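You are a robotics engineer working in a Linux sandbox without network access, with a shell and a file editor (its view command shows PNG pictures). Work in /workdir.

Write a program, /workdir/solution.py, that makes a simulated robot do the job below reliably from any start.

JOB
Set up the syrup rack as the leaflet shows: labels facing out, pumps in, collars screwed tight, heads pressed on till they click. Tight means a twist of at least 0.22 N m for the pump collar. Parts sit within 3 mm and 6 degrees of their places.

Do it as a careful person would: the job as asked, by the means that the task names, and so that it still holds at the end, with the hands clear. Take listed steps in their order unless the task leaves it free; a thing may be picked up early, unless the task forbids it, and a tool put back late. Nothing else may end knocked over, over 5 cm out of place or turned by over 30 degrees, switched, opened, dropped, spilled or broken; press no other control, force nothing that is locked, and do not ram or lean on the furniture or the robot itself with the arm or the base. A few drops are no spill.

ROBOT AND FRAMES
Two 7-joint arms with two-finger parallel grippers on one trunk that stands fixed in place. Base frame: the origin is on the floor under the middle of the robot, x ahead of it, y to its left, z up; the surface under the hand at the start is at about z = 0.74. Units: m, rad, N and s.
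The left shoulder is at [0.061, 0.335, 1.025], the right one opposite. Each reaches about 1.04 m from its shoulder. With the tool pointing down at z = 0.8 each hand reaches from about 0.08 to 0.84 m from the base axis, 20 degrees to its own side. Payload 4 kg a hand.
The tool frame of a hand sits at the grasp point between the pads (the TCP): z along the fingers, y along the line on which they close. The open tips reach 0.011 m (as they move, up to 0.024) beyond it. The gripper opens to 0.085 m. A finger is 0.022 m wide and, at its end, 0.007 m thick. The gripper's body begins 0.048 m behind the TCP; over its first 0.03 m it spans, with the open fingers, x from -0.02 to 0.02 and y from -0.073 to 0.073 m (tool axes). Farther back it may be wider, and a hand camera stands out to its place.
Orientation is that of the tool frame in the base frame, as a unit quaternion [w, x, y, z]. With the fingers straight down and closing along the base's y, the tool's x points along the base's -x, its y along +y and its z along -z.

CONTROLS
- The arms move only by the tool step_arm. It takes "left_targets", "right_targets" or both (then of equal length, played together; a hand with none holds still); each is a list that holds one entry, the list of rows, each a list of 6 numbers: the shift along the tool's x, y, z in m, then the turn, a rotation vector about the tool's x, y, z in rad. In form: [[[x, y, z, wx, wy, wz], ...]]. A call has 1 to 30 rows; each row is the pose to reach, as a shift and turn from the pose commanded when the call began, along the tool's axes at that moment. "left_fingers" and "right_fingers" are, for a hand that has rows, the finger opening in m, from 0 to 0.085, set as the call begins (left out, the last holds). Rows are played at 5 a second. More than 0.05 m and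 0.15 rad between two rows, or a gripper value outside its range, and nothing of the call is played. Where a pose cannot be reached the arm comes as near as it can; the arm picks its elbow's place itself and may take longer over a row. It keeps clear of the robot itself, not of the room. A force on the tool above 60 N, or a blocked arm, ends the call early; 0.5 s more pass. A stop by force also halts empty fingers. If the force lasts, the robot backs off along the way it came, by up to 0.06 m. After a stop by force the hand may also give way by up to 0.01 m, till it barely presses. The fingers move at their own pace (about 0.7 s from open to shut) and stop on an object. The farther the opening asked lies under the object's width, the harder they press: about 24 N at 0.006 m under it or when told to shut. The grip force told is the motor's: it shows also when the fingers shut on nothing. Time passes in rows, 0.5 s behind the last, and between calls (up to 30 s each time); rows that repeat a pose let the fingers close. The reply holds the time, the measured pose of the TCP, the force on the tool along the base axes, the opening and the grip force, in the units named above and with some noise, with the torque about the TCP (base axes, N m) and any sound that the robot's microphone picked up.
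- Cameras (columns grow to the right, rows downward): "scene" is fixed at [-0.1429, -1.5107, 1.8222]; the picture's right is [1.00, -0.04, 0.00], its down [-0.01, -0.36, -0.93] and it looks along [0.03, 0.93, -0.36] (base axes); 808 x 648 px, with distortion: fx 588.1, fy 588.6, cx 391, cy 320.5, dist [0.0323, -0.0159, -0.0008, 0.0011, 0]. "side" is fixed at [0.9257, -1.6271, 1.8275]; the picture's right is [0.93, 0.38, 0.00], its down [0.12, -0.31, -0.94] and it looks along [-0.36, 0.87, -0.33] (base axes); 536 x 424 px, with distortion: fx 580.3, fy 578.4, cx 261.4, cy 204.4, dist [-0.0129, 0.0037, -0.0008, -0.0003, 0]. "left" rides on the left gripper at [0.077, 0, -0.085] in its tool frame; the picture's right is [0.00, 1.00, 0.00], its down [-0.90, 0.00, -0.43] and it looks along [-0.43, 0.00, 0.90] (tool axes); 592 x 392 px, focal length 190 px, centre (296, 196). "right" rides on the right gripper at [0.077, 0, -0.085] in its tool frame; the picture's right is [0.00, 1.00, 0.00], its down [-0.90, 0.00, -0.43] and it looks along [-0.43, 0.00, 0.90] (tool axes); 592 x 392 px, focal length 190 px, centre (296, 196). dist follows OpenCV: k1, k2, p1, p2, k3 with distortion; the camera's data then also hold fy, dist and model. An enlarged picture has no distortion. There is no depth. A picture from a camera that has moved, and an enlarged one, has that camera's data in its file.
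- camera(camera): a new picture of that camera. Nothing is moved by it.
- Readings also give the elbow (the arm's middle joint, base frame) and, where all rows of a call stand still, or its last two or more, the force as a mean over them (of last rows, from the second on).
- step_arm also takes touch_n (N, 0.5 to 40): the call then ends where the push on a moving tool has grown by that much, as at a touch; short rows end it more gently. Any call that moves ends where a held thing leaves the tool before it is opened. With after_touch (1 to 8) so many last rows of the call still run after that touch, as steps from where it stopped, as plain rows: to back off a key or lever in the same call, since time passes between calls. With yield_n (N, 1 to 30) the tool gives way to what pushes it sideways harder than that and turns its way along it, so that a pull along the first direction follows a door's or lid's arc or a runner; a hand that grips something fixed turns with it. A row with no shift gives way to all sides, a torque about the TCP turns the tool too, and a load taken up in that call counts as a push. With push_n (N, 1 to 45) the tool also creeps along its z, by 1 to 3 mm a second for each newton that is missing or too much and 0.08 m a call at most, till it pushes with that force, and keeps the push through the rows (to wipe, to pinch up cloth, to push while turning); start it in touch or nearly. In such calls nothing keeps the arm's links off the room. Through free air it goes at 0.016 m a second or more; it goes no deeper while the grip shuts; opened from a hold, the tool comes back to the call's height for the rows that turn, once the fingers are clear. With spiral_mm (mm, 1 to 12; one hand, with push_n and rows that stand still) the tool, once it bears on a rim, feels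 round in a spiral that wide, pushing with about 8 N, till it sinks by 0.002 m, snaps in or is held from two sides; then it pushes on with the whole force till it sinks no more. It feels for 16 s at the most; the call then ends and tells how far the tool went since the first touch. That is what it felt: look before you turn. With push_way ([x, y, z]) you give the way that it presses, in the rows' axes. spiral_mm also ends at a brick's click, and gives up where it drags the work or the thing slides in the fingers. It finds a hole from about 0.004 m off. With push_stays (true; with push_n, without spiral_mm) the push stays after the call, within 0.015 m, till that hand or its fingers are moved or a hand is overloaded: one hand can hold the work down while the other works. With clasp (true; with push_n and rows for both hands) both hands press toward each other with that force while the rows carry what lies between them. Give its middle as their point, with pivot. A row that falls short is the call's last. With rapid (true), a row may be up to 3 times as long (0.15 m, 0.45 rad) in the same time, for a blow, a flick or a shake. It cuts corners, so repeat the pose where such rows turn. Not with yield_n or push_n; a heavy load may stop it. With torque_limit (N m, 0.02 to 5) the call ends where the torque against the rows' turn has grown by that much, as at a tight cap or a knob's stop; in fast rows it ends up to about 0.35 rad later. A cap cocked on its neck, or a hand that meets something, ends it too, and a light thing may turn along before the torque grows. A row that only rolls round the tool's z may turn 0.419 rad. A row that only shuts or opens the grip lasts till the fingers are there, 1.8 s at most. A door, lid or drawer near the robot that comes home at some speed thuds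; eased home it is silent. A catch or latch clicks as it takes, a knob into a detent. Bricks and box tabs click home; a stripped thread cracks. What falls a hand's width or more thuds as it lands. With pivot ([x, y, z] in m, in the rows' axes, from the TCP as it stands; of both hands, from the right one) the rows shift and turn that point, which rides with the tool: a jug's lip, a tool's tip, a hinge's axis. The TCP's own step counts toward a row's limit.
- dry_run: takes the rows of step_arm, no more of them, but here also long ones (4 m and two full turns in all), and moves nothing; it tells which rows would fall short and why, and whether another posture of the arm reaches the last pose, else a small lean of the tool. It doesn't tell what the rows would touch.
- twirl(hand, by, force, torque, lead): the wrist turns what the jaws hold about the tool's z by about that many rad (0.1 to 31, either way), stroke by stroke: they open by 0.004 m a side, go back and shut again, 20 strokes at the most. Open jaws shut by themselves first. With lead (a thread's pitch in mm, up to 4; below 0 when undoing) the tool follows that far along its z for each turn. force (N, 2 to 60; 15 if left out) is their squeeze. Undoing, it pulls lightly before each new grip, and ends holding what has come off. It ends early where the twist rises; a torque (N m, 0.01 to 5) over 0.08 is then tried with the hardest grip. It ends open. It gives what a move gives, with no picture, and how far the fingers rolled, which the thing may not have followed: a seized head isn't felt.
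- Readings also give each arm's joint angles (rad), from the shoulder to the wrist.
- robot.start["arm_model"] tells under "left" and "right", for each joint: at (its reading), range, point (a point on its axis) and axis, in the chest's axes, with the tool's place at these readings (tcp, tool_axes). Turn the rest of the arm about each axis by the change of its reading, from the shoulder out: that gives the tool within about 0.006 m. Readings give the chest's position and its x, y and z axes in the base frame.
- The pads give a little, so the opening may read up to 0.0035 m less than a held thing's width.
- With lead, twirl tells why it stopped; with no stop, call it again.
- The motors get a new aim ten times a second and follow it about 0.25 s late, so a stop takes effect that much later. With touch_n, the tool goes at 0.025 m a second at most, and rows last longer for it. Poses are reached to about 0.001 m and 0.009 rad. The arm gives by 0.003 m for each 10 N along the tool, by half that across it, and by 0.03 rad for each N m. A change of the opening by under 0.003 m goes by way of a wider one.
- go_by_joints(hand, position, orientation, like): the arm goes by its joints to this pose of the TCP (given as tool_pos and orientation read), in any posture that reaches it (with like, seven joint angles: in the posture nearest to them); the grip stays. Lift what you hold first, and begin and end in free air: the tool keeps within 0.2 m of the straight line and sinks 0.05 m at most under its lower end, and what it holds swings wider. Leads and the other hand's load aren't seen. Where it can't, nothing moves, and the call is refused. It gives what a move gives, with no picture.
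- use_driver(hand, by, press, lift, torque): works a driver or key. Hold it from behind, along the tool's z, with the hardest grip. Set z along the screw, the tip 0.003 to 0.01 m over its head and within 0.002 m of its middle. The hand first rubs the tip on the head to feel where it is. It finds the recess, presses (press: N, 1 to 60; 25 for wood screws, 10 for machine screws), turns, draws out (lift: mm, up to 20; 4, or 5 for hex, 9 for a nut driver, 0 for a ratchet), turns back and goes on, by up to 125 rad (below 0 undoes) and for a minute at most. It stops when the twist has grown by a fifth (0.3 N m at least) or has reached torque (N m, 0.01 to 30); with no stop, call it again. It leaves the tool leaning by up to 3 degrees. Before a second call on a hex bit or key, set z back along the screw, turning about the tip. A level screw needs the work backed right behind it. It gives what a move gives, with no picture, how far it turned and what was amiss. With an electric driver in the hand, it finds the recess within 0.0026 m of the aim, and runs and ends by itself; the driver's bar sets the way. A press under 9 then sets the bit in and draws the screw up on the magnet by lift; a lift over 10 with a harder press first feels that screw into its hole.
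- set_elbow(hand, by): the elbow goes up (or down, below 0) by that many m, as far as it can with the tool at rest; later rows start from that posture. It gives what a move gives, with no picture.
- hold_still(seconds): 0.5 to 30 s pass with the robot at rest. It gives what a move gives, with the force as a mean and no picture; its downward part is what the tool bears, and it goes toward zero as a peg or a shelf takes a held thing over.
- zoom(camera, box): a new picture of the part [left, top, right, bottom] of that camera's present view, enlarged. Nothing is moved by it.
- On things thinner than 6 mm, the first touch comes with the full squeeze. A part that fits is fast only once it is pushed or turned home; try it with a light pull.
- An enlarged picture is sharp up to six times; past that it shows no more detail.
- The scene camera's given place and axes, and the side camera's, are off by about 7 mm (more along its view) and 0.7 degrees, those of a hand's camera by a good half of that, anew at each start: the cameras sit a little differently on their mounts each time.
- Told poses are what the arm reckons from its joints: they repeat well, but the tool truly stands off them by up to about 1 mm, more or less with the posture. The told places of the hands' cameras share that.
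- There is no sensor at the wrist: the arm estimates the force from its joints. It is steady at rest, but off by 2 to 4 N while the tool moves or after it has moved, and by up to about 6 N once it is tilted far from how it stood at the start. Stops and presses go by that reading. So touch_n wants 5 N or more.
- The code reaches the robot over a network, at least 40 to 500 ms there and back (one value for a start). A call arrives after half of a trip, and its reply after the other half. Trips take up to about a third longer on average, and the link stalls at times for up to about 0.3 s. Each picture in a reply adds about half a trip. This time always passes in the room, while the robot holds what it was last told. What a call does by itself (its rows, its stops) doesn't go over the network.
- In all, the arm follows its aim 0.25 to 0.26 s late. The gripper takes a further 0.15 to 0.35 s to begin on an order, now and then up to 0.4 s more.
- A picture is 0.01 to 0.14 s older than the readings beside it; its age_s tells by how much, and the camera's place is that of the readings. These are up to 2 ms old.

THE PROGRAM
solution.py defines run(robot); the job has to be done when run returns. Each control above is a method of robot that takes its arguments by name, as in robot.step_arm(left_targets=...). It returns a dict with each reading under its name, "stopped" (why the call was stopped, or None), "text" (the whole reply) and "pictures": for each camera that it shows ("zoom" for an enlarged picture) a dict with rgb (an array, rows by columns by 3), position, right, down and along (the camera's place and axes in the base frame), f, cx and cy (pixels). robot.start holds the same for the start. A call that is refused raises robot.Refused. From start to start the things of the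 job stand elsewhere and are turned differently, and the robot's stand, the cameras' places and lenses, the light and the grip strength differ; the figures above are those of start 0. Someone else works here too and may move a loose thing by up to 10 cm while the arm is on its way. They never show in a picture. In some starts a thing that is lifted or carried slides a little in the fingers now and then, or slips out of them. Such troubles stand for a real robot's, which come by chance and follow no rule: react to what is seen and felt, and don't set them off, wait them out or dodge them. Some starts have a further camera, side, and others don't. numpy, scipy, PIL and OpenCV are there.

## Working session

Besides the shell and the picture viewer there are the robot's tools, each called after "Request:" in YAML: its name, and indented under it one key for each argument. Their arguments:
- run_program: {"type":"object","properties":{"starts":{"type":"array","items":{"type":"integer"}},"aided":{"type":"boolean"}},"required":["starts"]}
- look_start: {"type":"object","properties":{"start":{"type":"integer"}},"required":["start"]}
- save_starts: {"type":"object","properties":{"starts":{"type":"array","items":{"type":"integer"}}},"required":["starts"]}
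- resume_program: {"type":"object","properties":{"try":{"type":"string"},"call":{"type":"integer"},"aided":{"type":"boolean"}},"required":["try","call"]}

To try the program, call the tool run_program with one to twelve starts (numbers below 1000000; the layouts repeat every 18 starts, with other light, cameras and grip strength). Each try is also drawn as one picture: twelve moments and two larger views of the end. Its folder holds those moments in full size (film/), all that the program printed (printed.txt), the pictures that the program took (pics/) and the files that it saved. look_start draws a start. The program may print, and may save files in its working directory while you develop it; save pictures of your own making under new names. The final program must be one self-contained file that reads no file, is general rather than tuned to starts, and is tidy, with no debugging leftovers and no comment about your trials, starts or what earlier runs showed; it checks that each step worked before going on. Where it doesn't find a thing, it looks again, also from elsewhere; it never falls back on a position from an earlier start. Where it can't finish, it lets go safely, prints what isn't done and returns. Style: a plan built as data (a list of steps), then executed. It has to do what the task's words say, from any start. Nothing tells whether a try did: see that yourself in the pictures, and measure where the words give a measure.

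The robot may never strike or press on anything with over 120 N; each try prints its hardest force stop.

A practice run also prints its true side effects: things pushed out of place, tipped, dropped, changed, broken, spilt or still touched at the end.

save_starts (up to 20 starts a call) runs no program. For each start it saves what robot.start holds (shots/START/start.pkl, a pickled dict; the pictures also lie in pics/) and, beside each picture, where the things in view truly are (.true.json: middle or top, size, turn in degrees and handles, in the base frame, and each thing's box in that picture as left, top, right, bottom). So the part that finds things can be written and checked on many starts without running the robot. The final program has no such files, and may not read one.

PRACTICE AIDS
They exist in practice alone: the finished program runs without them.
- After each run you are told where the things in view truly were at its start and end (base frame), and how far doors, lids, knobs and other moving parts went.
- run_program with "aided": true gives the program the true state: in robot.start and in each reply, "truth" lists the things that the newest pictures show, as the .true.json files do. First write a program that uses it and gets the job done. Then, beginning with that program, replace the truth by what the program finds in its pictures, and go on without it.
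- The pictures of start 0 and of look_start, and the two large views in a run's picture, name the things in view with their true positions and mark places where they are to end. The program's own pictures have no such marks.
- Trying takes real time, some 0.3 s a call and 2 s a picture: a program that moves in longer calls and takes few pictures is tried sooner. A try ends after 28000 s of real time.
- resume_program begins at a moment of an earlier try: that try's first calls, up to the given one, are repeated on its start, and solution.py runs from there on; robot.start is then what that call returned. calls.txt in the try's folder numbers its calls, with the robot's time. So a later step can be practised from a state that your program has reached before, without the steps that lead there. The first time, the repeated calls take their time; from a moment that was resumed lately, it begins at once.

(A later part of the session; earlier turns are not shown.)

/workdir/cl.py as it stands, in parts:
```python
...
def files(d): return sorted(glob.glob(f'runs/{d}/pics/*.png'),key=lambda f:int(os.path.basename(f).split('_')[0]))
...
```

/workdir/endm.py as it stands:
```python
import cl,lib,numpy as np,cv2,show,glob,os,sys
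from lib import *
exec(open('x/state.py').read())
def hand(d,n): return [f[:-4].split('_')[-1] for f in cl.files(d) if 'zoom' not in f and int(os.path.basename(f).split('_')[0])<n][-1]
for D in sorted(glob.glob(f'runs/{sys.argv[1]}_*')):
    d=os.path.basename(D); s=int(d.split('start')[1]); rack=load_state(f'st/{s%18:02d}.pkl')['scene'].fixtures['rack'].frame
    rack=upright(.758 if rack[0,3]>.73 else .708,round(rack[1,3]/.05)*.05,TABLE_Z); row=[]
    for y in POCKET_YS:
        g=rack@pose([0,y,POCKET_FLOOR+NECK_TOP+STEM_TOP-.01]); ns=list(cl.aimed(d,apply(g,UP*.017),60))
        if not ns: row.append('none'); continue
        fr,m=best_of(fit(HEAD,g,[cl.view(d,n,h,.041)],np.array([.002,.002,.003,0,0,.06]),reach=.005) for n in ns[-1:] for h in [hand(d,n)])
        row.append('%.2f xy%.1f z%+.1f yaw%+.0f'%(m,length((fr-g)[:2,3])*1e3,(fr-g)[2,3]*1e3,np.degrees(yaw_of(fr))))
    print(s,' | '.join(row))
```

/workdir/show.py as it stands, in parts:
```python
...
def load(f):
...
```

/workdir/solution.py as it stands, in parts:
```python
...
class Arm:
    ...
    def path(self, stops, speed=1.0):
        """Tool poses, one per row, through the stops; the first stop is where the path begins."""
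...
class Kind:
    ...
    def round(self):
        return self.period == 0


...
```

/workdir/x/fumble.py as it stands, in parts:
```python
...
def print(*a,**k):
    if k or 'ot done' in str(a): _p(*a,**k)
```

Request:
run_program:
  starts: [205,216,217,218,219,220,221,222,223,224,225,226]

```text
start 205: the program ran to its end; ended at 1259 s after 679 calls; force stops 0; side effects: none; picture: runs/033_start205/film.png
truly, at the start (base frame, m): caramel bottle middle [0.404, 0.102, 0.806], turned -109.0 degrees; pump stem middle [0.66, -0.265, 0.83], turned -90.0 degrees; caramel tag middle [0.535, -0.009, 0.763], turned -90.0 degrees; banana bottle middle [0.548, 0.329, 0.806], turned 104.0 degrees; pump stem middle [0.66, -0.325, 0.83], turned -90.0 degrees; banana tag middle [0.535, 0.147, 0.763], turned -90.0 degrees; cherry bottle middle [0.61, 0.089, 0.806], turned -55.0 degrees; pump stem middle [0.73, -0.265, 0.83], turned -90.0 degrees; cherry tag middle [0.535, -0.087, 0.763], turned -90.0 degrees; mint bottle middle [0.657, 0.249, 0.806], turned 141.0 degrees; pump stem middle [0.73, -0.325, 0.83], turned -90.0 degrees; mint tag middle [0.535, 0.069, 0.763], turned -90.0 degrees; pump collar middle [0.824, 0.375, 0.749], turned -60.0 degrees; pump head middle [0.608, -0.014, 0.752], turned 57.0 degrees; pump collar middle [0.424, -0.083, 0.749], turned 99.0 degrees; pump head middle [0.39, -0.255, 0.752], turned 152.0 degrees
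truly, at the end (base frame, m): caramel bottle middle [0.758, 0.135, 0.812], turned -90.0 degrees; pump stem middle [0.758, 0.135, 0.841], turned -93.0 degrees; caramel tag middle [0.698, 0.136, 0.781], turned -90.0 degrees; banana bottle middle [0.757, 0.046, 0.812], turned -90.0 degrees; pump stem middle [0.757, -0.134, 0.841], turned -89.0 degrees; banana tag middle [0.698, 0.045, 0.781], turned -90.0 degrees; cherry bottle middle [0.757, -0.044, 0.812], turned -90.0 degrees; pump stem middle [0.757, -0.045, 0.841], turned -92.0 degrees; cherry tag middle [0.698, -0.045, 0.781], turned -90.0 degrees; mint bottle middle [0.758, -0.134, 0.812], turned -91.0 degrees; pump stem middle [0.757, 0.046, 0.841], turned -96.0 degrees; mint tag middle [0.698, -0.135, 0.781], turned -90.0 degrees; pump collar middle [0.758, 0.135, 0.875], turned -91.0 degrees; pump head middle [0.743, -0.045, 0.925], turned -90.0 degrees; pump collar middle [0.757, 0.046, 0.875], turned 49.0 degrees; pump head middle [0.743, 0.046, 0.925], turned -90.0 degrees
bottle of the banana syrup: the bottle is not where it was seen
The rack is set up.

start 216: the program ran to its end; ended at 961 s after 635 calls; force stops 0; side effects: none; picture: runs/033_start216/film.png
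truly, at the start (base frame, m): caramel bottle middle [0.713, 0.585, 0.806], turned -175.0 degrees; pump stem middle [0.66, -0.115, 0.83], turned -90.0 degrees; caramel tag middle [0.535, 0.141, 0.763], turned -90.0 degrees; banana bottle middle [0.859, 0.468, 0.806], turned 149.0 degrees; pump stem middle [0.66, -0.175, 0.83], turned -90.0 degrees; banana tag middle [0.535, 0.297, 0.763], turned -90.0 degrees; cherry bottle middle [0.398, 0.319, 0.806], turned -97.0 degrees; pump stem middle [0.73, -0.115, 0.83], turned -90.0 degrees; cherry tag middle [0.535, 0.063, 0.763], turned -90.0 degrees; mint bottle middle [0.488, 0.454, 0.806], turned 166.0 degrees; pump stem middle [0.73, -0.175, 0.83], turned -90.0 degrees; mint tag middle [0.535, 0.219, 0.763], turned -90.0 degrees; pump collar middle [0.837, 0.39, 0.749], turned -109.0 degrees; pump head middle [0.652, 0.389, 0.752], turned 173.0 degrees; pump collar middle [0.715, 0.483, 0.749], turned 175.0 degrees; pump head middle [0.588, 0.281, 0.752], turned -160.0 degrees
truly, at the end (base frame, m): caramel bottle middle [0.758, 0.285, 0.812], turned -90.0 degrees; pump stem middle [0.758, 0.106, 0.841], turned -91.0 degrees; caramel tag middle [0.698, 0.285, 0.781], turned -90.0 degrees; banana bottle middle [0.758, 0.195, 0.812], turned -91.0 degrees; pump stem middle [0.758, 0.015, 0.841], turned -92.0 degrees; banana tag middle [0.698, 0.195, 0.781], turned -90.0 degrees; cherry bottle middle [0.759, 0.105, 0.812], turned -90.0 degrees; pump stem middle [0.759, 0.285, 0.841], turned -90.0 degrees; cherry tag middle [0.698, 0.105, 0.781], turned -90.0 degrees; mint bottle middle [0.758, 0.015, 0.812], turned -90.0 degrees; pump stem middle [0.758, 0.195, 0.841], turned -89.0 degrees; mint tag middle [0.698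, 0.015, 0.781], turned -90.0 degrees; pump collar middle [0.758, 0.285, 0.875], turned -132.0 degrees; pump head middle [0.744, 0.015, 0.925], turned -90.0 degrees; pump collar middle [0.758, 0.195, 0.875], turned 140.0 degrees; pump head middle [0.744, 0.106, 0.925], turned -90.0 degrees
bottle of the cherry syrup: the bottle slipped out of the fingers
head of the mint syrup: the head is askew
The rack is set up.

start 217: the program ran to its end; ended at 1260 s after 689 calls; force stops 0; side effects: none; picture: runs/033_start217/film.png
truly, at the start (base frame, m): caramel bottle middle [0.698, 0.345, 0.806], turned 13.0 degrees; pump stem middle [0.66, -0.215, 0.83], turned -90.0 degrees; caramel tag middle [0.535, 0.041, 0.763], turned -90.0 degrees; banana bottle middle [0.553, 0.454, 0.806], turned -39.0 degrees; pump stem middle [0.66, -0.275, 0.83], turned -90.0 degrees; banana tag middle [0.535, 0.197, 0.763], turned -90.0 degrees; cherry bottle middle [0.695, 0.442, 0.806], turned -47.0 degrees; pump stem middle [0.73, -0.215, 0.83], turned -90.0 degrees; cherry tag middle [0.535, -0.037, 0.763], turned -90.0 degrees; mint bottle middle [0.444, 0.083, 0.806], turned -165.0 degrees; pump stem middle [0.73, -0.275, 0.83], turned -90.0 degrees; mint tag middle [0.535, 0.119, 0.763], turned -90.0 degrees; pump collar middle [0.58, 0.28, 0.749], turned 102.0 degrees; pump head middle [0.598, 0.149, 0.752], turned -179.0 degrees; pump collar middle [0.592, -0.092, 0.749], turned 173.0 degrees; pump head middle [0.843, -0.291, 0.752], turned 154.0 degrees
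truly, at the end (base frame, m): caramel bottle middle [0.758, 0.186, 0.812], turned -90.0 degrees; pump stem middle [0.757, 0.186, 0.841], turned -92.0 degrees; caramel tag middle [0.698, 0.185, 0.781], turned -90.0 degrees; banana bottle middle [0.758, 0.095, 0.812], turned -91.0 degrees; pump stem middle [0.757, 0.006, 0.841], turned -93.0 degrees; banana tag middle [0.698, 0.096, 0.781], turned -90.0 degrees; cherry bottle middle [0.757, 0.005, 0.812], turned -90.0 degrees; pump stem middle [0.758, 0.095, 0.841], turned -82.0 degrees; cherry tag middle [0.698, 0.006, 0.781], turned -90.0 degrees; mint bottle middle [0.758, -0.085, 0.812], turned -91.0 degrees; pump stem middle [0.758, -0.085, 0.841], turned -96.0 degrees; mint tag middle [0.698, -0.085, 0.781], turned -90.0 degrees; pump collar middle [0.757, 0.005, 0.875], turned 69.0 degrees; pump head middle [0.743, 0.006, 0.925], turned -90.0 degrees; pump collar middle [0.758, 0.186, 0.875], turned 152.0 degrees; pump head middle [0.743, 0.186, 0.925], turned -90.0 degrees
collar of the caramel syrup: the collar was not gripped
head of the mint syrup: the head is askew
The rack is set up.

start 218: the program ran to its end; ended at 1040 s after 647 calls; force stops 0; side effects: none; picture: runs/033_start218/film.png
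truly, at the start (base frame, m): caramel bottle middle [0.401, 0.189, 0.806], turned -82.0 degrees; pump stem middle [0.61, -0.265, 0.83], turned -90.0 degrees; caramel tag middle [0.485, -0.009, 0.763], turned -90.0 degrees; banana bottle middle [0.743, 0.46, 0.806], turned -10.0 degrees; pump stem middle [0.61, -0.325, 0.83], turned -90.0 degrees; banana tag middle [0.485, 0.147, 0.763], turned -90.0 degrees; cherry bottle middle [0.829, 0.316, 0.806], turned 94.0 degrees; pump stem middle [0.68, -0.265, 0.83], turned -90.0 degrees; cherry tag middle [0.485, -0.087, 0.763], turned -90.0 degrees; mint bottle middle [0.385, 0.33, 0.806], turned -18.0 degrees; pump stem middle [0.68, -0.325, 0.83], turned -90.0 degrees; mint tag middle [0.485, 0.069, 0.763], turned -90.0 degrees; pump collar middle [0.714, 0.322, 0.749], turned -171.0 degrees; pump head middle [0.587, -0.032, 0.752], turned 147.0 degrees; pump collar middle [0.552, 0.163, 0.749], turned 119.0 degrees; pump head middle [0.554, -0.115, 0.752], turned -33.0 degrees
truly, at the end (base frame, m): caramel bottle middle [0.708, 0.135, 0.812], turned -91.0 degrees; pump stem middle [0.708, -0.134, 0.841], turned -82.0 degrees; caramel tag middle [0.648, 0.136, 0.781], turned -90.0 degrees; banana bottle middle [0.708, 0.046, 0.812], turned -90.0 degrees; pump stem middle [0.709, -0.044, 0.841], turned -92.0 degrees; banana tag middle [0.648, 0.046, 0.781], turned -90.0 degrees; cherry bottle middle [0.708, -0.044, 0.812], turned -90.0 degrees; pump stem middle [0.707, 0.135, 0.841], turned -81.0 degrees; cherry tag middle [0.648, -0.045, 0.781], turned -90.0 degrees; mint bottle middle [0.708, -0.134, 0.812], turned -90.0 degrees; pump stem middle [0.708, 0.046, 0.841], turned -89.0 degrees; mint tag middle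 [0.648, -0.135, 0.781], turned -90.0 degrees; pump collar middle [0.708, 0.135, 0.875], turned 167.0 degrees; pump head middle [0.694, -0.044, 0.925], turned -90.0 degrees; pump collar middle [0.708, -0.134, 0.875], turned 83.0 degrees; pump head middle [0.693, 0.046, 0.925], turned -91.0 degrees
collar of the banana syrup: the collar is not where it was seen
The rack is set up.

start 219: the program ran to its end; ended at 1152 s after 652 calls; force stops 0; side effects: none; picture: runs/033_start219/film.png
truly, at the start (base frame, m): caramel bottle middle [0.598, 0.271, 0.806], turned -148.0 degrees; pump stem middle [0.66, -0.215, 0.83], turned -90.0 degrees; caramel tag middle [0.535, 0.041, 0.763], turned -90.0 degrees; banana bottle middle [0.954, 0.352, 0.806], turned -61.0 degrees; pump stem middle [0.66, -0.275, 0.83], turned -90.0 degrees; banana tag middle [0.535, 0.197, 0.763], turned -90.0 degrees; cherry bottle middle [0.717, 0.461, 0.806], turned 126.0 degrees; pump stem middle [0.73, -0.215, 0.83], turned -90.0 degrees; cherry tag middle [0.535, -0.037, 0.763], turned -90.0 degrees; mint bottle middle [0.649, 0.162, 0.806], turned -111.0 degrees; pump stem middle [0.73, -0.275, 0.83], turned -90.0 degrees; mint tag middle [0.535, 0.119, 0.763], turned -90.0 degrees; pump collar middle [0.747, 0.307, 0.749], turned 130.0 degrees; pump head middle [0.566, -0.284, 0.752], turned 81.0 degrees; pump collar middle [0.586, 0.384, 0.749], turned 126.0 degrees; pump head middle [0.445, 0.002, 0.752], turned 176.0 degrees
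truly, at the end (base frame, m): caramel bottle middle [0.758, 0.185, 0.812], turned -91.0 degrees; pump stem middle [0.758, 0.005, 0.841], turned -93.0 degrees; caramel tag middle [0.698, 0.185, 0.781], turned -90.0 degrees; banana bottle middle [0.758, 0.095, 0.812], turned -90.0 degrees; pump stem middle [0.758, -0.085, 0.841], turned -92.0 degrees; banana tag middle [0.698, 0.095, 0.781], turned -90.0 degrees; cherry bottle middle [0.758, 0.005, 0.812], turned -91.0 degrees; pump stem middle [0.758, 0.095, 0.841], turned -90.0 degrees; cherry tag middle [0.698, 0.005, 0.781], turned -90.0 degrees; mint bottle middle [0.758, -0.086, 0.812], turned -90.0 degrees; pump stem middle [0.757, 0.185, 0.841], turned -92.0 degrees; mint tag middle [0.698, -0.085, 0.781], turned -90.0 degrees; pump collar middle [0.758, -0.086, 0.875], turned 31.0 degrees; pump head middle [0.744, -0.085, 0.925], turned -89.0 degrees; pump collar middle [0.758, 0.095, 0.875], turned 102.0 degrees; pump head middle [0.744, 0.005, 0.925], turned -90.0 degrees
head of the caramel syrup: the head is askew
collar of the caramel syrup: the collar was not gripped
The rack is set up.

start 220: the program ran to its end; ended at 1003 s after 625 calls; force stops 0; side effects: none; picture: runs/033_start220/film.png
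truly, at the start (base frame, m): caramel bottle middle [0.726, 0.345, 0.806], turned 62.0 degrees; pump stem middle [0.66, -0.265, 0.83], turned -90.0 degrees; caramel tag middle [0.535, -0.009, 0.763], turned -90.0 degrees; banana bottle middle [0.818, 0.26, 0.806], turned -85.0 degrees; pump stem middle [0.66, -0.325, 0.83], turned -90.0 degrees; banana tag middle [0.535, 0.147, 0.763], turned -90.0 degrees; cherry bottle middle [0.496, 0.314, 0.806], turned 156.0 degrees; pump stem middle [0.73, -0.265, 0.83], turned -90.0 degrees; cherry tag middle [0.535, -0.087, 0.763], turned -90.0 degrees; mint bottle middle [0.466, 0.226, 0.806], turned 102.0 degrees; pump stem middle [0.73, -0.325, 0.83], turned -90.0 degrees; mint tag middle [0.535, 0.069, 0.763], turned -90.0 degrees; pump collar middle [0.605, 0.003, 0.749], turned 0.0 degrees; pump head middle [0.626, -0.138, 0.752], turned 78.0 degrees; pump collar middle [0.475, -0.052, 0.749], turned -165.0 degrees; pump head middle [0.582, -0.208, 0.752], turned -76.0 degrees
truly, at the end (base frame, m): caramel bottle middle [0.758, 0.135, 0.812], turned -90.0 degrees; pump stem middle [0.758, 0.136, 0.841], turned -82.0 degrees; caramel tag middle [0.698, 0.135, 0.781], turned -90.0 degrees; banana bottle middle [0.758, 0.044, 0.812], turned -90.0 degrees; pump stem middle [0.758, -0.134, 0.841], turned -92.0 degrees; banana tag middle [0.698, 0.045, 0.781], turned -90.0 degrees; cherry bottle middle [0.758, -0.045, 0.812], turned -91.0 degrees; pump stem middle [0.757, -0.044, 0.841], turned -92.0 degrees; cherry tag middle [0.698, -0.045, 0.781], turned -90.0 degrees; mint bottle middle [0.758, -0.135, 0.812], turned -90.0 degrees; pump stem middle [0.759, 0.045, 0.841], turned -93.0 degrees; mint tag middle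 [0.698, -0.135, 0.781], turned -90.0 degrees; pump collar middle [0.758, 0.135, 0.875], turned -19.0 degrees; pump head middle [0.743, -0.044, 0.925], turned -90.0 degrees; pump collar middle [0.758, -0.135, 0.875], turned -164.0 degrees; pump head middle [0.744, 0.135, 0.925], turned -90.0 degrees
The rack is set up.

start 221: the program ran to its end; ended at 1173 s after 626 calls; force stops 0; side effects: none; picture: runs/033_start221/film.png
truly, at the start (base frame, m): caramel bottle middle [0.684, 0.403, 0.806], turned 43.0 degrees; pump stem middle [0.61, -0.215, 0.83], turned -90.0 degrees; caramel tag middle [0.485, 0.041, 0.763], turned -90.0 degrees; banana bottle middle [0.462, 0.46, 0.806], turned -47.0 degrees; pump stem middle [0.61, -0.275, 0.83], turned -90.0 degrees; banana tag middle [0.485, 0.197, 0.763], turned -90.0 degrees; cherry bottle middle [0.508, 0.36, 0.806], turned 27.0 degrees; pump stem middle [0.68, -0.215, 0.83], turned -90.0 degrees; cherry tag middle [0.485, -0.037, 0.763], turned -90.0 degrees; mint bottle middle [0.754, 0.314, 0.806], turned -25.0 degrees; pump stem middle [0.68, -0.275, 0.83], turned -90.0 degrees; mint tag middle [0.485, 0.119, 0.763], turned -90.0 degrees; pump collar middle [0.409, 0.187, 0.749], turned 81.0 degrees; pump head middle [0.564, 0.024, 0.752], turned 178.0 degrees; pump collar middle [0.537, 0.12, 0.749], turned -157.0 degrees; pump head middle [0.427, 0.117, 0.752], turned -7.0 degrees
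truly, at the end (base frame, m): caramel bottle middle [0.708, 0.184, 0.812], turned -90.0 degrees; pump stem middle [0.708, 0.185, 0.841], turned -91.0 degrees; caramel tag middle [0.648, 0.185, 0.781], turned -90.0 degrees; banana bottle middle [0.708, 0.094, 0.812], turned -90.0 degrees; pump stem middle [0.707, -0.084, 0.841], turned -104.0 degrees; banana tag middle [0.648, 0.095, 0.781], turned -90.0 degrees; cherry bottle middle [0.708, 0.005, 0.812], turned -91.0 degrees; pump stem middle [0.707, 0.005, 0.841], turned -92.0 degrees; cherry tag middle [0.648, 0.005, 0.781], turned -90.0 degrees; mint bottle middle [0.708, -0.085, 0.812], turned -91.0 degrees; pump stem middle [0.708, 0.095, 0.841], turned -87.0 degrees; mint tag middle [0.648, -0.085, 0.781], turned -90.0 degrees; pump collar middle [0.708, -0.085, 0.875], turned -10.0 degrees; pump head middle [0.694, 0.185, 0.925], turned -90.0 degrees; pump collar middle [0.708, 0.005, 0.875], turned -172.0 degrees; pump head middle [0.693, 0.005, 0.925], turned -90.0 degrees
head of the mint syrup: the head is askew
head of the mint syrup: no free way for the right hand
head of the mint syrup: no free way for the right hand
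Not done: head of the mint syrup

start 222: the program ran to its end; ended at 1085 s after 657 calls; force stops 0; side effects: none; picture: runs/033_start222/film.png
truly, at the start (base frame, m): caramel bottle middle [0.585, 0.409, 0.806], turned -175.0 degrees; pump stem middle [0.66, -0.115, 0.83], turned -90.0 degrees; caramel tag middle [0.535, 0.141, 0.763], turned -90.0 degrees; banana bottle middle [0.702, 0.455, 0.806], turned -53.0 degrees; pump stem middle [0.66, -0.175, 0.83], turned -90.0 degrees; banana tag middle [0.535, 0.297, 0.763], turned -90.0 degrees; cherry bottle middle [0.423, 0.257, 0.806], turned 88.0 degrees; pump stem middle [0.73, -0.115, 0.83], turned -90.0 degrees; cherry tag middle [0.535, 0.063, 0.763], turned -90.0 degrees; mint bottle middle [0.821, 0.52, 0.806], turned 110.0 degrees; pump stem middle [0.73, -0.175, 0.83], turned -90.0 degrees; mint tag middle [0.535, 0.219, 0.763], turned -90.0 degrees; pump collar middle [0.791, 0.397, 0.749], turned -134.0 degrees; pump head middle [0.578, -0.039, 0.752], turned 58.0 degrees; pump collar middle [0.49, -0.047, 0.749], turned -39.0 degrees; pump head middle [0.878, -0.146, 0.752], turned 51.0 degrees
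truly, at the end (base frame, m): caramel bottle middle [0.758, 0.285, 0.812], turned -90.0 degrees; pump stem middle [0.759, 0.104, 0.841], turned -90.0 degrees; caramel tag middle [0.698, 0.285, 0.781], turned -90.0 degrees; banana bottle middle [0.758, 0.194, 0.812], turned -90.0 degrees; pump stem middle [0.758, 0.015, 0.841], turned -98.0 degrees; banana tag middle [0.698, 0.195, 0.781], turned -90.0 degrees; cherry bottle middle [0.758, 0.104, 0.812], turned -90.0 degrees; pump stem middle [0.758, 0.285, 0.841], turned -92.0 degrees; cherry tag middle [0.698, 0.105, 0.781], turned -90.0 degrees; mint bottle middle [0.758, 0.014, 0.812], turned -90.0 degrees; pump stem middle [0.759, 0.195, 0.841], turned -90.0 degrees; mint tag middle [0.698, 0.015, 0.781], turned -90.0 degrees; pump collar middle [0.758, 0.285, 0.875], turned -155.0 degrees; pump head middle [0.745, 0.104, 0.925], turned -89.0 degrees; pump collar middle [0.758, 0.104, 0.875], turned -80.0 degrees; pump head middle [0.743, 0.015, 0.925], turned -90.0 degrees
The rack is set up.

start 223: the program ran to its end; ended at 1129 s after 650 calls; force stops 0; side effects: none; picture: runs/033_start223/film.png
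truly, at the start (base frame, m): caramel bottle middle [0.404, 0.102, 0.806], turned -109.0 degrees; pump stem middle [0.66, -0.265, 0.83], turned -90.0 degrees; caramel tag middle [0.535, -0.009, 0.763], turned -90.0 degrees; banana bottle middle [0.548, 0.329, 0.806], turned 104.0 degrees; pump stem middle [0.66, -0.325, 0.83], turned -90.0 degrees; banana tag middle [0.535, 0.147, 0.763], turned -90.0 degrees; cherry bottle middle [0.61, 0.089, 0.806], turned -55.0 degrees; pump stem middle [0.73, -0.265, 0.83], turned -90.0 degrees; cherry tag middle [0.535, -0.087, 0.763], turned -90.0 degrees; mint bottle middle [0.657, 0.249, 0.806], turned 141.0 degrees; pump stem middle [0.73, -0.325, 0.83], turned -90.0 degrees; mint tag middle [0.535, 0.069, 0.763], turned -90.0 degrees; pump collar middle [0.824, 0.375, 0.749], turned -60.0 degrees; pump head middle [0.608, -0.014, 0.752], turned 57.0 degrees; pump collar middle [0.424, -0.083, 0.749], turned 99.0 degrees; pump head middle [0.39, -0.255, 0.752], turned 152.0 degrees
truly, at the end (base frame, m): caramel bottle middle [0.758, 0.135, 0.812], turned -91.0 degrees; pump stem middle [0.758, 0.136, 0.841], turned -94.0 degrees; caramel tag middle [0.698, 0.136, 0.781], turned -90.0 degrees; banana bottle middle [0.758, 0.045, 0.812], turned -91.0 degrees; pump stem middle [0.758, -0.135, 0.841], turned -92.0 degrees; banana tag middle [0.698, 0.046, 0.781], turned -90.0 degrees; cherry bottle middle [0.758, -0.044, 0.812], turned -90.0 degrees; pump stem middle [0.758, -0.045, 0.841], turned -92.0 degrees; cherry tag middle [0.698, -0.045, 0.781], turned -90.0 degrees; mint bottle middle [0.758, -0.135, 0.812], turned -91.0 degrees; pump stem middle [0.758, 0.046, 0.841], turned -93.0 degrees; mint tag middle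 [0.698, -0.135, 0.781], turned -90.0 degrees; pump collar middle [0.758, 0.135, 0.875], turned -80.0 degrees; pump head middle [0.744, -0.045, 0.925], turned -91.0 degrees; pump collar middle [0.758, 0.045, 0.875], turned 60.0 degrees; pump head middle [0.744, 0.046, 0.925], turned -90.0 degrees
collar of the mint syrup: the collar slipped out of the fingers
tag of the caramel syrup: the tag slipped out of the fingers
The rack is set up.

start 224: the program ran to its end; ended at 1103 s after 644 calls; force stops 0; side effects: none; picture: runs/033_start224/film.png
truly, at the start (base frame, m): caramel bottle middle [0.311, -0.017, 0.806], turned -67.0 degrees; pump stem middle [0.61, -0.415, 0.83], turned -90.0 degrees; caramel tag middle [0.485, -0.159, 0.763], turned -90.0 degrees; banana bottle middle [0.707, 0.147, 0.806], turned 171.0 degrees; pump stem middle [0.61, -0.475, 0.83], turned -90.0 degrees; banana tag middle [0.485, -0.003, 0.763], turned -90.0 degrees; cherry bottle middle [0.425, 0.245, 0.806], turned 135.0 degrees; pump stem middle [0.68, -0.415, 0.83], turned -90.0 degrees; cherry tag middle [0.485, -0.237, 0.763], turned -90.0 degrees; mint bottle middle [0.621, 0.16, 0.806], turned 177.0 degrees; pump stem middle [0.68, -0.475, 0.83], turned -90.0 degrees; mint tag middle [0.485, -0.081, 0.763], turned -90.0 degrees; pump collar middle [0.808, 0.289, 0.749], turned 18.0 degrees; pump head middle [0.427, -0.31, 0.752], turned -73.0 degrees; pump collar middle [0.705, 0.335, 0.749], turned -121.0 degrees; pump head middle [0.553, -0.103, 0.752], turned 7.0 degrees
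truly, at the end (base frame, m): caramel bottle middle [0.708, -0.015, 0.812], turned -91.0 degrees; pump stem middle [0.708, -0.284, 0.841], turned -102.0 degrees; caramel tag middle [0.648, -0.014, 0.781], turned -90.0 degrees; banana bottle middle [0.708, -0.105, 0.812], turned -91.0 degrees; pump stem middle [0.708, -0.194, 0.841], turned -93.0 degrees; banana tag middle [0.648, -0.105, 0.781], turned -90.0 degrees; cherry bottle middle [0.708, -0.195, 0.812], turned -90.0 degrees; pump stem middle [0.708, -0.014, 0.841], turned -89.0 degrees; cherry tag middle [0.648, -0.195, 0.781], turned -90.0 degrees; mint bottle middle [0.708, -0.285, 0.812], turned -90.0 degrees; pump stem middle [0.708, -0.104, 0.841], turned -91.0 degrees; mint tag middle [0.648, -0.285, 0.781], turned -90.0 degrees; pump collar middle [0.708, -0.285, 0.875], turned -13.0 degrees; pump head middle [0.694, -0.014, 0.925], turned -90.0 degrees; pump collar middle [0.708, -0.195, 0.875], turned 149.0 degrees; pump head middle [0.694, -0.194, 0.925], turned -90.0 degrees
The rack is set up.

start 225: the program ran to its end; ended at 1123 s after 714 calls; force stops 0; side effects: none; picture: runs/033_start225/film.png
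truly, at the start (base frame, m): caramel bottle middle [0.642, 0.359, 0.806], turned 164.0 degrees; pump stem middle [0.66, -0.265, 0.83], turned -90.0 degrees; caramel tag middle [0.535, -0.009, 0.763], turned -90.0 degrees; banana bottle middle [0.739, 0.436, 0.806], turned -121.0 degrees; pump stem middle [0.66, -0.325, 0.83], turned -90.0 degrees; banana tag middle [0.535, 0.147, 0.763], turned -90.0 degrees; cherry bottle middle [0.723, 0.276, 0.806], turned 47.0 degrees; pump stem middle [0.73, -0.265, 0.83], turned -90.0 degrees; cherry tag middle [0.535, -0.087, 0.763], turned -90.0 degrees; mint bottle middle [0.482, 0.241, 0.806], turned 174.0 degrees; pump stem middle [0.73, -0.325, 0.83], turned -90.0 degrees; mint tag middle [0.535, 0.069, 0.763], turned -90.0 degrees; pump collar middle [0.814, 0.314, 0.749], turned 52.0 degrees; pump head middle [0.662, -0.071, 0.752], turned -10.0 degrees; pump collar middle [0.433, -0.022, 0.749], turned -24.0 degrees; pump head middle [0.628, 0.013, 0.752], turned 163.0 degrees
truly, at the end (base frame, m): caramel bottle middle [0.758, 0.135, 0.812], turned -92.0 degrees; pump stem middle [0.758, 0.135, 0.841], turned -92.0 degrees; caramel tag middle [0.698, 0.135, 0.781], turned -89.0 degrees; banana bottle middle [0.758, 0.045, 0.812], turned -91.0 degrees; pump stem middle [0.757, -0.135, 0.841], turned -92.0 degrees; banana tag middle [0.698, 0.045, 0.781], turned -90.0 degrees; cherry bottle middle [0.758, -0.045, 0.812], turned -91.0 degrees; pump stem middle [0.758, -0.044, 0.841], turned -94.0 degrees; cherry tag middle [0.698, -0.045, 0.781], turned -90.0 degrees; mint bottle middle [0.758, -0.135, 0.812], turned -90.0 degrees; pump stem middle [0.759, 0.045, 0.841], turned -93.0 degrees; mint tag middle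 [0.698, -0.135, 0.781], turned -90.0 degrees; pump collar middle [0.758, 0.135, 0.875], turned 28.0 degrees; pump head middle [0.744, -0.044, 0.925], turned -90.0 degrees; pump collar middle [0.758, -0.135, 0.875], turned -28.0 degrees; pump head middle [0.744, 0.045, 0.925], turned -90.0 degrees
head of the caramel syrup: the head is askew
The rack is set up.

start 226: the program ran to its end; ended at 1261 s after 659 calls; force stops 0; side effects: none; picture: runs/033_start226/film.png
truly, at the start (base frame, m): caramel bottle middle [0.587, 0.297, 0.806], turned 177.0 degrees; pump stem middle [0.61, -0.265, 0.83], turned -90.0 degrees; caramel tag middle [0.485, -0.009, 0.763], turned -90.0 degrees; banana bottle middle [0.689, 0.295, 0.806], turned 33.0 degrees; pump stem middle [0.61, -0.325, 0.83], turned -90.0 degrees; banana tag middle [0.485, 0.147, 0.763], turned -90.0 degrees; cherry bottle middle [0.591, 0.421, 0.806], turned -48.0 degrees; pump stem middle [0.68, -0.265, 0.83], turned -90.0 degrees; cherry tag middle [0.485, -0.087, 0.763], turned -90.0 degrees; mint bottle middle [0.435, 0.225, 0.806], turned -126.0 degrees; pump stem middle [0.68, -0.325, 0.83], turned -90.0 degrees; mint tag middle [0.485, 0.069, 0.763], turned -90.0 degrees; pump collar middle [0.773, 0.411, 0.749], turned -165.0 degrees; pump head middle [0.379, -0.1, 0.752], turned 118.0 degrees; pump collar middle [0.365, 0.133, 0.749], turned -163.0 degrees; pump head middle [0.46, -0.333, 0.752], turned 60.0 degrees
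truly, at the end (base frame, m): caramel bottle middle [0.708, 0.135, 0.812], turned -90.0 degrees; pump stem middle [0.708, 0.136, 0.841], turned -93.0 degrees; caramel tag middle [0.648, 0.135, 0.781], turned -90.0 degrees; banana bottle middle [0.708, 0.045, 0.812], turned -91.0 degrees; pump stem middle [0.707, 0.045, 0.841], turned -92.0 degrees; banana tag middle [0.648, 0.045, 0.781], turned -90.0 degrees; cherry bottle middle [0.708, -0.045, 0.812], turned -90.0 degrees; pump stem middle [0.709, -0.045, 0.841], turned -95.0 degrees; cherry tag middle [0.648, -0.045, 0.781], turned -90.0 degrees; mint bottle middle [0.708, -0.135, 0.812], turned -90.0 degrees; pump stem middle [0.707, -0.136, 0.841], turned -91.0 degrees; mint tag middle [0.648, -0.135, 0.781], turned -90.0 degrees; pump collar middle [0.708, 0.135, 0.875], turned -30.0 degrees; pump head middle [0.693, -0.136, 0.925], turned -90.0 degrees; pump collar middle [0.708, -0.135, 0.875], turned -176.0 degrees; pump head middle [0.694, -0.045, 0.925], turned -91.0 degrees
stem of the banana syrup: the stem slipped out of the fingers
collar of the caramel syrup: the collar slipped out of the fingers
collar of the caramel syrup: the collar is not where it was seen
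The rack is set up.
```

```bash
cd /workdir && cp solution.py sol_033.py && python3 endm.py 033 2>&1 | tail -14; python3 - <<'E'
import cl,json,numpy as np,os
d='033_start221'
fs=cl.files(d)
for f in fs[-62:]:
    p=json.load(open(f[:-4]+'.json')); print(os.path.basename(f),np.round(p['position'],3),np.round(p['along'],2),round(p['f']))
E
tail -150 runs/033_start221/calls.txt | tr '\n' ';'
```

```text
205 0.95 xy0.8 z-0.1 yaw+0 | 0.94 xy1.2 z-0.2 yaw+0 | 0.96 xy2.4 z-0.3 yaw+0 | 0.97 xy2.4 z-0.5 yaw-0
216 0.97 xy1.5 z-0.3 yaw+0 | 0.95 xy1.6 z-0.1 yaw-0 | 0.98 xy1.4 z-0.2 yaw-0 | 0.96 xy0.9 z-0.3 yaw+0
217 0.94 xy2.3 z-0.3 yaw-0 | 0.96 xy1.1 z-0.6 yaw+0 | 0.95 xy2.4 z-0.5 yaw+1 | 0.97 xy1.4 z-1.3 yaw+0
218 0.96 xy2.2 z-0.9 yaw+0 | 0.96 xy1.2 z-1.4 yaw-1 | 0.96 xy1.2 z-0.6 yaw+0 | 0.96 xy2.4 z-0.7 yaw+1
219 0.97 xy1.6 z-1.5 yaw+0 | 0.96 xy0.9 z-1.5 yaw+0 | 0.96 xy1.3 z-1.8 yaw+0 | 0.96 xy0.9 z-0.6 yaw+1
220 0.94 xy0.3 z-0.2 yaw+1 | 0.95 xy0.9 z-0.7 yaw+0 | 0.97 xy1.3 z-0.6 yaw-0 | 0.96 xy0.5 z-0.8 yaw+0
221 0.94 xy1.5 z-2.0 yaw-0 | 0.94 xy0.7 z-0.5 yaw-0 | 0.97 xy1.9 z-0.5 yaw-0 | 0.76 xy2.2 z-1.1 yaw-6
222 0.94 xy1.0 z-0.1 yaw+0 | 0.95 xy2.1 z-0.1 yaw+0 | 0.95 xy2.2 z-0.3 yaw+1 | 0.94 xy1.0 z-0.0 yaw+0
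223 0.95 xy1.9 z-0.6 yaw+0 | 0.93 xy1.8 z-0.6 yaw+0 | 0.95 xy1.0 z-1.0 yaw-1 | 0.96 xy1.2 z-0.9 yaw-0
224 0.93 xy1.8 z-0.5 yaw+1 | 0.96 xy0.7 z-0.9 yaw-1 | 0.94 xy0.5 z-0.8 yaw+0 | 0.96 xy0.5 z-1.0 yaw+1
225 0.96 xy0.5 z-0.5 yaw+0 | 0.97 xy0.4 z-0.8 yaw+0 | 0.96 xy1.5 z-1.3 yaw-1 | 0.96 xy2.5 z-1.3 yaw-0
226 0.95 xy2.0 z-0.2 yaw+0 | 0.96 xy0.8 z-0.5 yaw-0 | 0.94 xy1.2 z-0.8 yaw-0 | 0.94 xy0.8 z-0.4 yaw-0
383_right.png [0.551 0.118 0.936] [ 0.11  0.   -0.99] 190
387_zoom.png [0.55 0.12 0.88] [ 0.12 -0.   -0.99] 548
390_zoom.png [ 0.684 -0.     1.077] [ 0.11  0.02 -0.99] 550
391_zoom.png [ 0.684 -0.     1.077] [ 0.11  0.02 -0.99] 884
444_zoom.png [0.671 0.004 1.061] [ 0.13  0.   -0.99] 734
446_zoom.png [0.414 0.212 0.933] [ 0.    0.03 -1.  ] 646
447_right.png [0.414 0.212 0.934] [ 0.    0.03 -1.  ] 190
451_zoom.png [0.413 0.21  0.879] [ 0.    0.03 -1.  ] 550
454_zoom.png [ 0.698 -0.089  1.076] [ 0.03  0.01 -1.  ] 550
455_zoom.png [ 0.698 -0.089  1.075] [ 0.02  0.01 -1.  ] 870
508_zoom.png [ 0.683 -0.089  1.059] [ 0.03 -0.01 -1.  ] 715
511_zoom.png [ 0.57  -0.007  0.936] [ 0.03 -0.08 -1.  ] 619
512_left.png [ 0.57  -0.007  0.936] [ 0.03 -0.08 -1.  ] 190
516_zoom.png [ 0.569 -0.006  0.881] [ 0.02 -0.08 -1.  ] 515
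519_zoom.png [0.692 0.178 1.078] [ 0.08  0.03 -1.  ] 515
520_zoom.png [0.692 0.178 1.078] [ 0.08  0.03 -1.  ] 854
529_zoom.png [0.675 0.192 1.092] [ 0.08  0.02 -1.  ] 630
534_zoom.png [ 0.38  -0.167  0.933] [ 0.    0.07 -1.  ] 627
535_right.png [ 0.38  -0.167  0.934] [ 0.    0.07 -1.  ] 190
539_zoom.png [ 0.382 -0.169  0.88 ] [-0.01  0.08 -1.  ] 534
542_zoom.png [0.692 0.091 1.077] [ 0.08  0.02 -1.  ] 534
543_zoom.png [0.692 0.091 1.077] [ 0.08  0.02 -1.  ] 877
552_zoom.png [0.676 0.097 1.091] [ 0.08  0.02 -1.  ] 645
556_zoom.png [0.44  0.159 0.931] [-0.01 -0.02 -1.  ] 631
557_right.png [0.44  0.159 0.932] [-0.01 -0.02 -1.  ] 190
562_zoom.png [0.437 0.158 0.878] [-0.   -0.02 -1.  ] 537
565_zoom.png [0.707 0.003 1.075] [-0.02  0.   -1.  ] 537
566_zoom.png [0.707 0.003 1.075] [-0.02  0.   -1.  ] 863
575_zoom.png [0.686 0.    1.088] [-0.02 -0.   -1.  ] 625
577_zoom.png [ 0.588 -0.08   0.919] [-0.07 -0.12 -0.99] 597
578_right.png [ 0.588 -0.08   0.919] [-0.07 -0.12 -0.99] 190
582_zoom.png [ 0.589 -0.081  0.873] [-0.06 -0.12 -0.99] 531
585_zoom.png [ 0.722 -0.097  1.067] [-0.11  0.08 -0.99] 531
586_zoom.png [ 0.722 -0.097  1.067] [-0.11  0.08 -0.99] 819
596_zoom.png [ 0.67  -0.127  1.084] [-0.07  0.12 -0.99] 619
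598_zoom.png [ 0.629 -0.126  1.088] [-0.07  0.11 -0.99] 620
600_zoom.png [ 0.719 -0.126  1.089] [-0.06  0.11 -0.99] 649
602_zoom.png [ 0.74  -0.112  1.095] [-0.11  0.08 -0.99] 610
607_zoom.png [0.458 0.043 0.956] [ 0.38  0.01 -0.92] 634
608_right.png [0.459 0.043 0.956] [ 0.38  0.01 -0.92] 190
612_zoom.png [0.463 0.039 0.899] [ 0.38  0.   -0.92] 540
615_zoom.png [0.592 0.185 0.942] [ 0.38 -0.   -0.92] 540
616_zoom.png [0.592 0.185 0.942] [ 0.38 -0.   -0.92] 272
625_zoom.png [0.576 0.183 0.967] [ 0.38 -0.   -0.92] 748
627_zoom.png [0.461 0.198 0.952] [ 0.38  0.   -0.92] 619
628_right.png [0.461 0.198 0.952] [ 0.38  0.   -0.92] 190
632_zoom.png [0.463 0.196 0.899] [ 0.38 -0.   -0.92] 540
635_zoom.png [0.594 0.093 0.941] [ 0.38 -0.   -0.92] 540
636_zoom.png [0.594 0.093 0.941] [ 0.38 -0.   -0.92] 271
644_zoom.png [0.576 0.093 0.972] [ 0.39  0.01 -0.92] 764
647_zoom.png [ 0.459 -0.036  0.948] [ 0.37  0.   -0.93] 590
648_left.png [ 0.459 -0.035  0.948] [ 0.37  0.   -0.93] 190
652_zoom.png [ 0.464 -0.036  0.899] [ 0.38 -0.   -0.92] 517
655_zoom.png [0.591 0.006 0.939] [ 0.38 -0.   -0.92] 520
656_zoom.png [0.591 0.006 0.939] [ 0.38 -0.   -0.92] 262
665_zoom.png [0.575 0.006 0.967] [ 0.39 -0.01 -0.92] 729
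668_zoom.png [0.472 0.12  0.954] [ 0.3  -0.   -0.96] 627
669_right.png [0.472 0.12  0.954] [ 0.3  -0.   -0.96] 190
673_zoom.png [0.473 0.117 0.9  ] [ 0.3   0.   -0.95] 542
676_zoom.png [ 0.607 -0.086  0.942] [ 0.3   0.   -0.95] 542
677_zoom.png [ 0.607 -0.086  0.942] [ 0.3   0.   -0.95] 268
683_zoom.png [ 0.585 -0.085  0.973] [ 0.3   0.   -0.95] 753
477 920.9 s go_by_joints;478 924.6 s step_arm;479 928.9 s step_arm;480 929.2 s zoom;481 929.9 s camera;482 931.5 s step_arm;483 933.7 s step_arm;484 935.3 s step_arm;485 935.7 s zoom;486 937.4 s step_arm;487 941.6 s step_arm;488 942.0 s zoom;489 942.6 s zoom;490 944.5 s step_arm;491 945.8 s step_arm;492 947.0 s step_arm;493 949.0 s step_arm;494 951.6 s step_arm;495 953.6 s step_arm;496 955.0 s step_arm;497 956.5 s step_arm;498 956.9 s zoom;499 958.6 s step_arm;500 963.5 s go_by_joints;501 968.1 s step_arm;502 968.5 s zoom;503 969.2 s camera;504 970.6 s step_arm;505 972.9 s step_arm;506 974.3 s step_arm;507 974.7 s zoom;508 976.4 s step_arm;509 980.3 s step_arm;510 980.7 s zoom;511 981.3 s zoom;512 983.0 s step_arm;513 984.3 s step_arm;514 985.6 s step_arm;515 987.7 s step_arm;516 990.2 s step_arm;517 992.4 s step_arm;518 993.8 s step_arm;519 995.3 s step_arm;520 995.7 s zoom;521 999.2 s step_arm;522 999.6 s zoom;523 1000.2 s camera;524 1001.7 s step_arm;525 1003.8 s step_arm;526 1005.3 s step_arm;527 1005.7 s zoom;528 1007.5 s step_arm;529 1012.0 s step_arm;530 1012.3 s zoom;531 1013.0 s zoom;532 1015.9 s step_arm;533 1017.1 s step_arm;534 1018.4 s step_arm;535 1020.4 s step_arm;536 1022.9 s step_arm;537 1024.7 s step_arm;538 1026.5 s step_arm;539 1027.9 s step_arm;540 1028.3 s zoom;541 1031.6 s step_arm;542 1032.0 s zoom;543 1036.1 s step_arm;544 1036.4 s zoom;545 1040.2 s step_arm;546 1040.5 s zoom;547 1043.9 s step_arm;548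 1048.7 s go_by_joints;549 1050.1 s go_by_joints;550 1055.3 s step_arm;551 1055.7 s zoom;552 1056.4 s camera;553 1058.0 s step_arm;554 1060.1 s step_arm;555 1062.3 s step_arm;556 1062.7 s zoom;557 1064.3 s step_arm;558 1066.6 s step_arm;559 1067.0 s zoom;560 1067.6 s zoom;561 1069.3 s step_arm;562 1070.6 s step_arm;563 1071.9 s step_arm;564 1073.8 s step_arm;565 1075.8 s step_arm;566 1077.5 s step_arm;567 1078.9 s step_arm;568 1079.3 s zoom;569 1081.3 s step_arm;570 1081.6 s zoom;571 1082.3 s camera;572 1083.7 s step_arm;573 1085.8 s step_arm;574 1087.8 s step_arm;575 1088.2 s zoom;576 1089.8 s step_arm;577 1091.9 s step_arm;578 1092.3 s zoom;579 1092.8 s zoom;580 1094.6 s step_arm;581 1095.8 s step_arm;582 1097.1 s step_arm;583 1099.4 s step_arm;584 1101.2 s step_arm;585 1102.7 s step_arm;586 1104.2 s step_arm;587 1104.5 s zoom;588 1109.8 s step_arm;589 1114.1 s step_arm;590 1114.5 s zoom;591 1115.1 s camera;592 1116.6 s step_arm;593 1118.7 s step_arm;594 1120.8 s step_arm;595 1121.2 s zoom;596 1122.9 s step_arm;597 1124.9 s step_arm;598 1125.3 s zoom;599 1125.9 s zoom;600 1127.5 s step_arm;601 1128.8 s step_arm;602 1130.1 s step_arm;603 1132.0 s step_arm;604 1134.4 s step_arm;605 1135.9 s step_arm;606 1137.5 s step_arm;607 1137.8 s zoom;608 1142.6 s step_arm;609 1147.5 s step_arm;610 1147.8 s zoom;611 1148.5 s camera;612 1149.9 s step_arm;613 1152.0 s step_arm;614 1154.2 s step_arm;615 1154.6 s zoom;616 1156.3 s step_arm;617 1158.8 s step_arm;618 1159.1 s zoom;619 1159.7 s zoom;620 1161.4 s step_arm;621 1163.7 s step_arm;622 1165.2 s step_arm;623 1166.7 s step_arm;624 1168.2 s step_arm;625 1168.6 s zoom;626 1173.2 s step_arm;
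```

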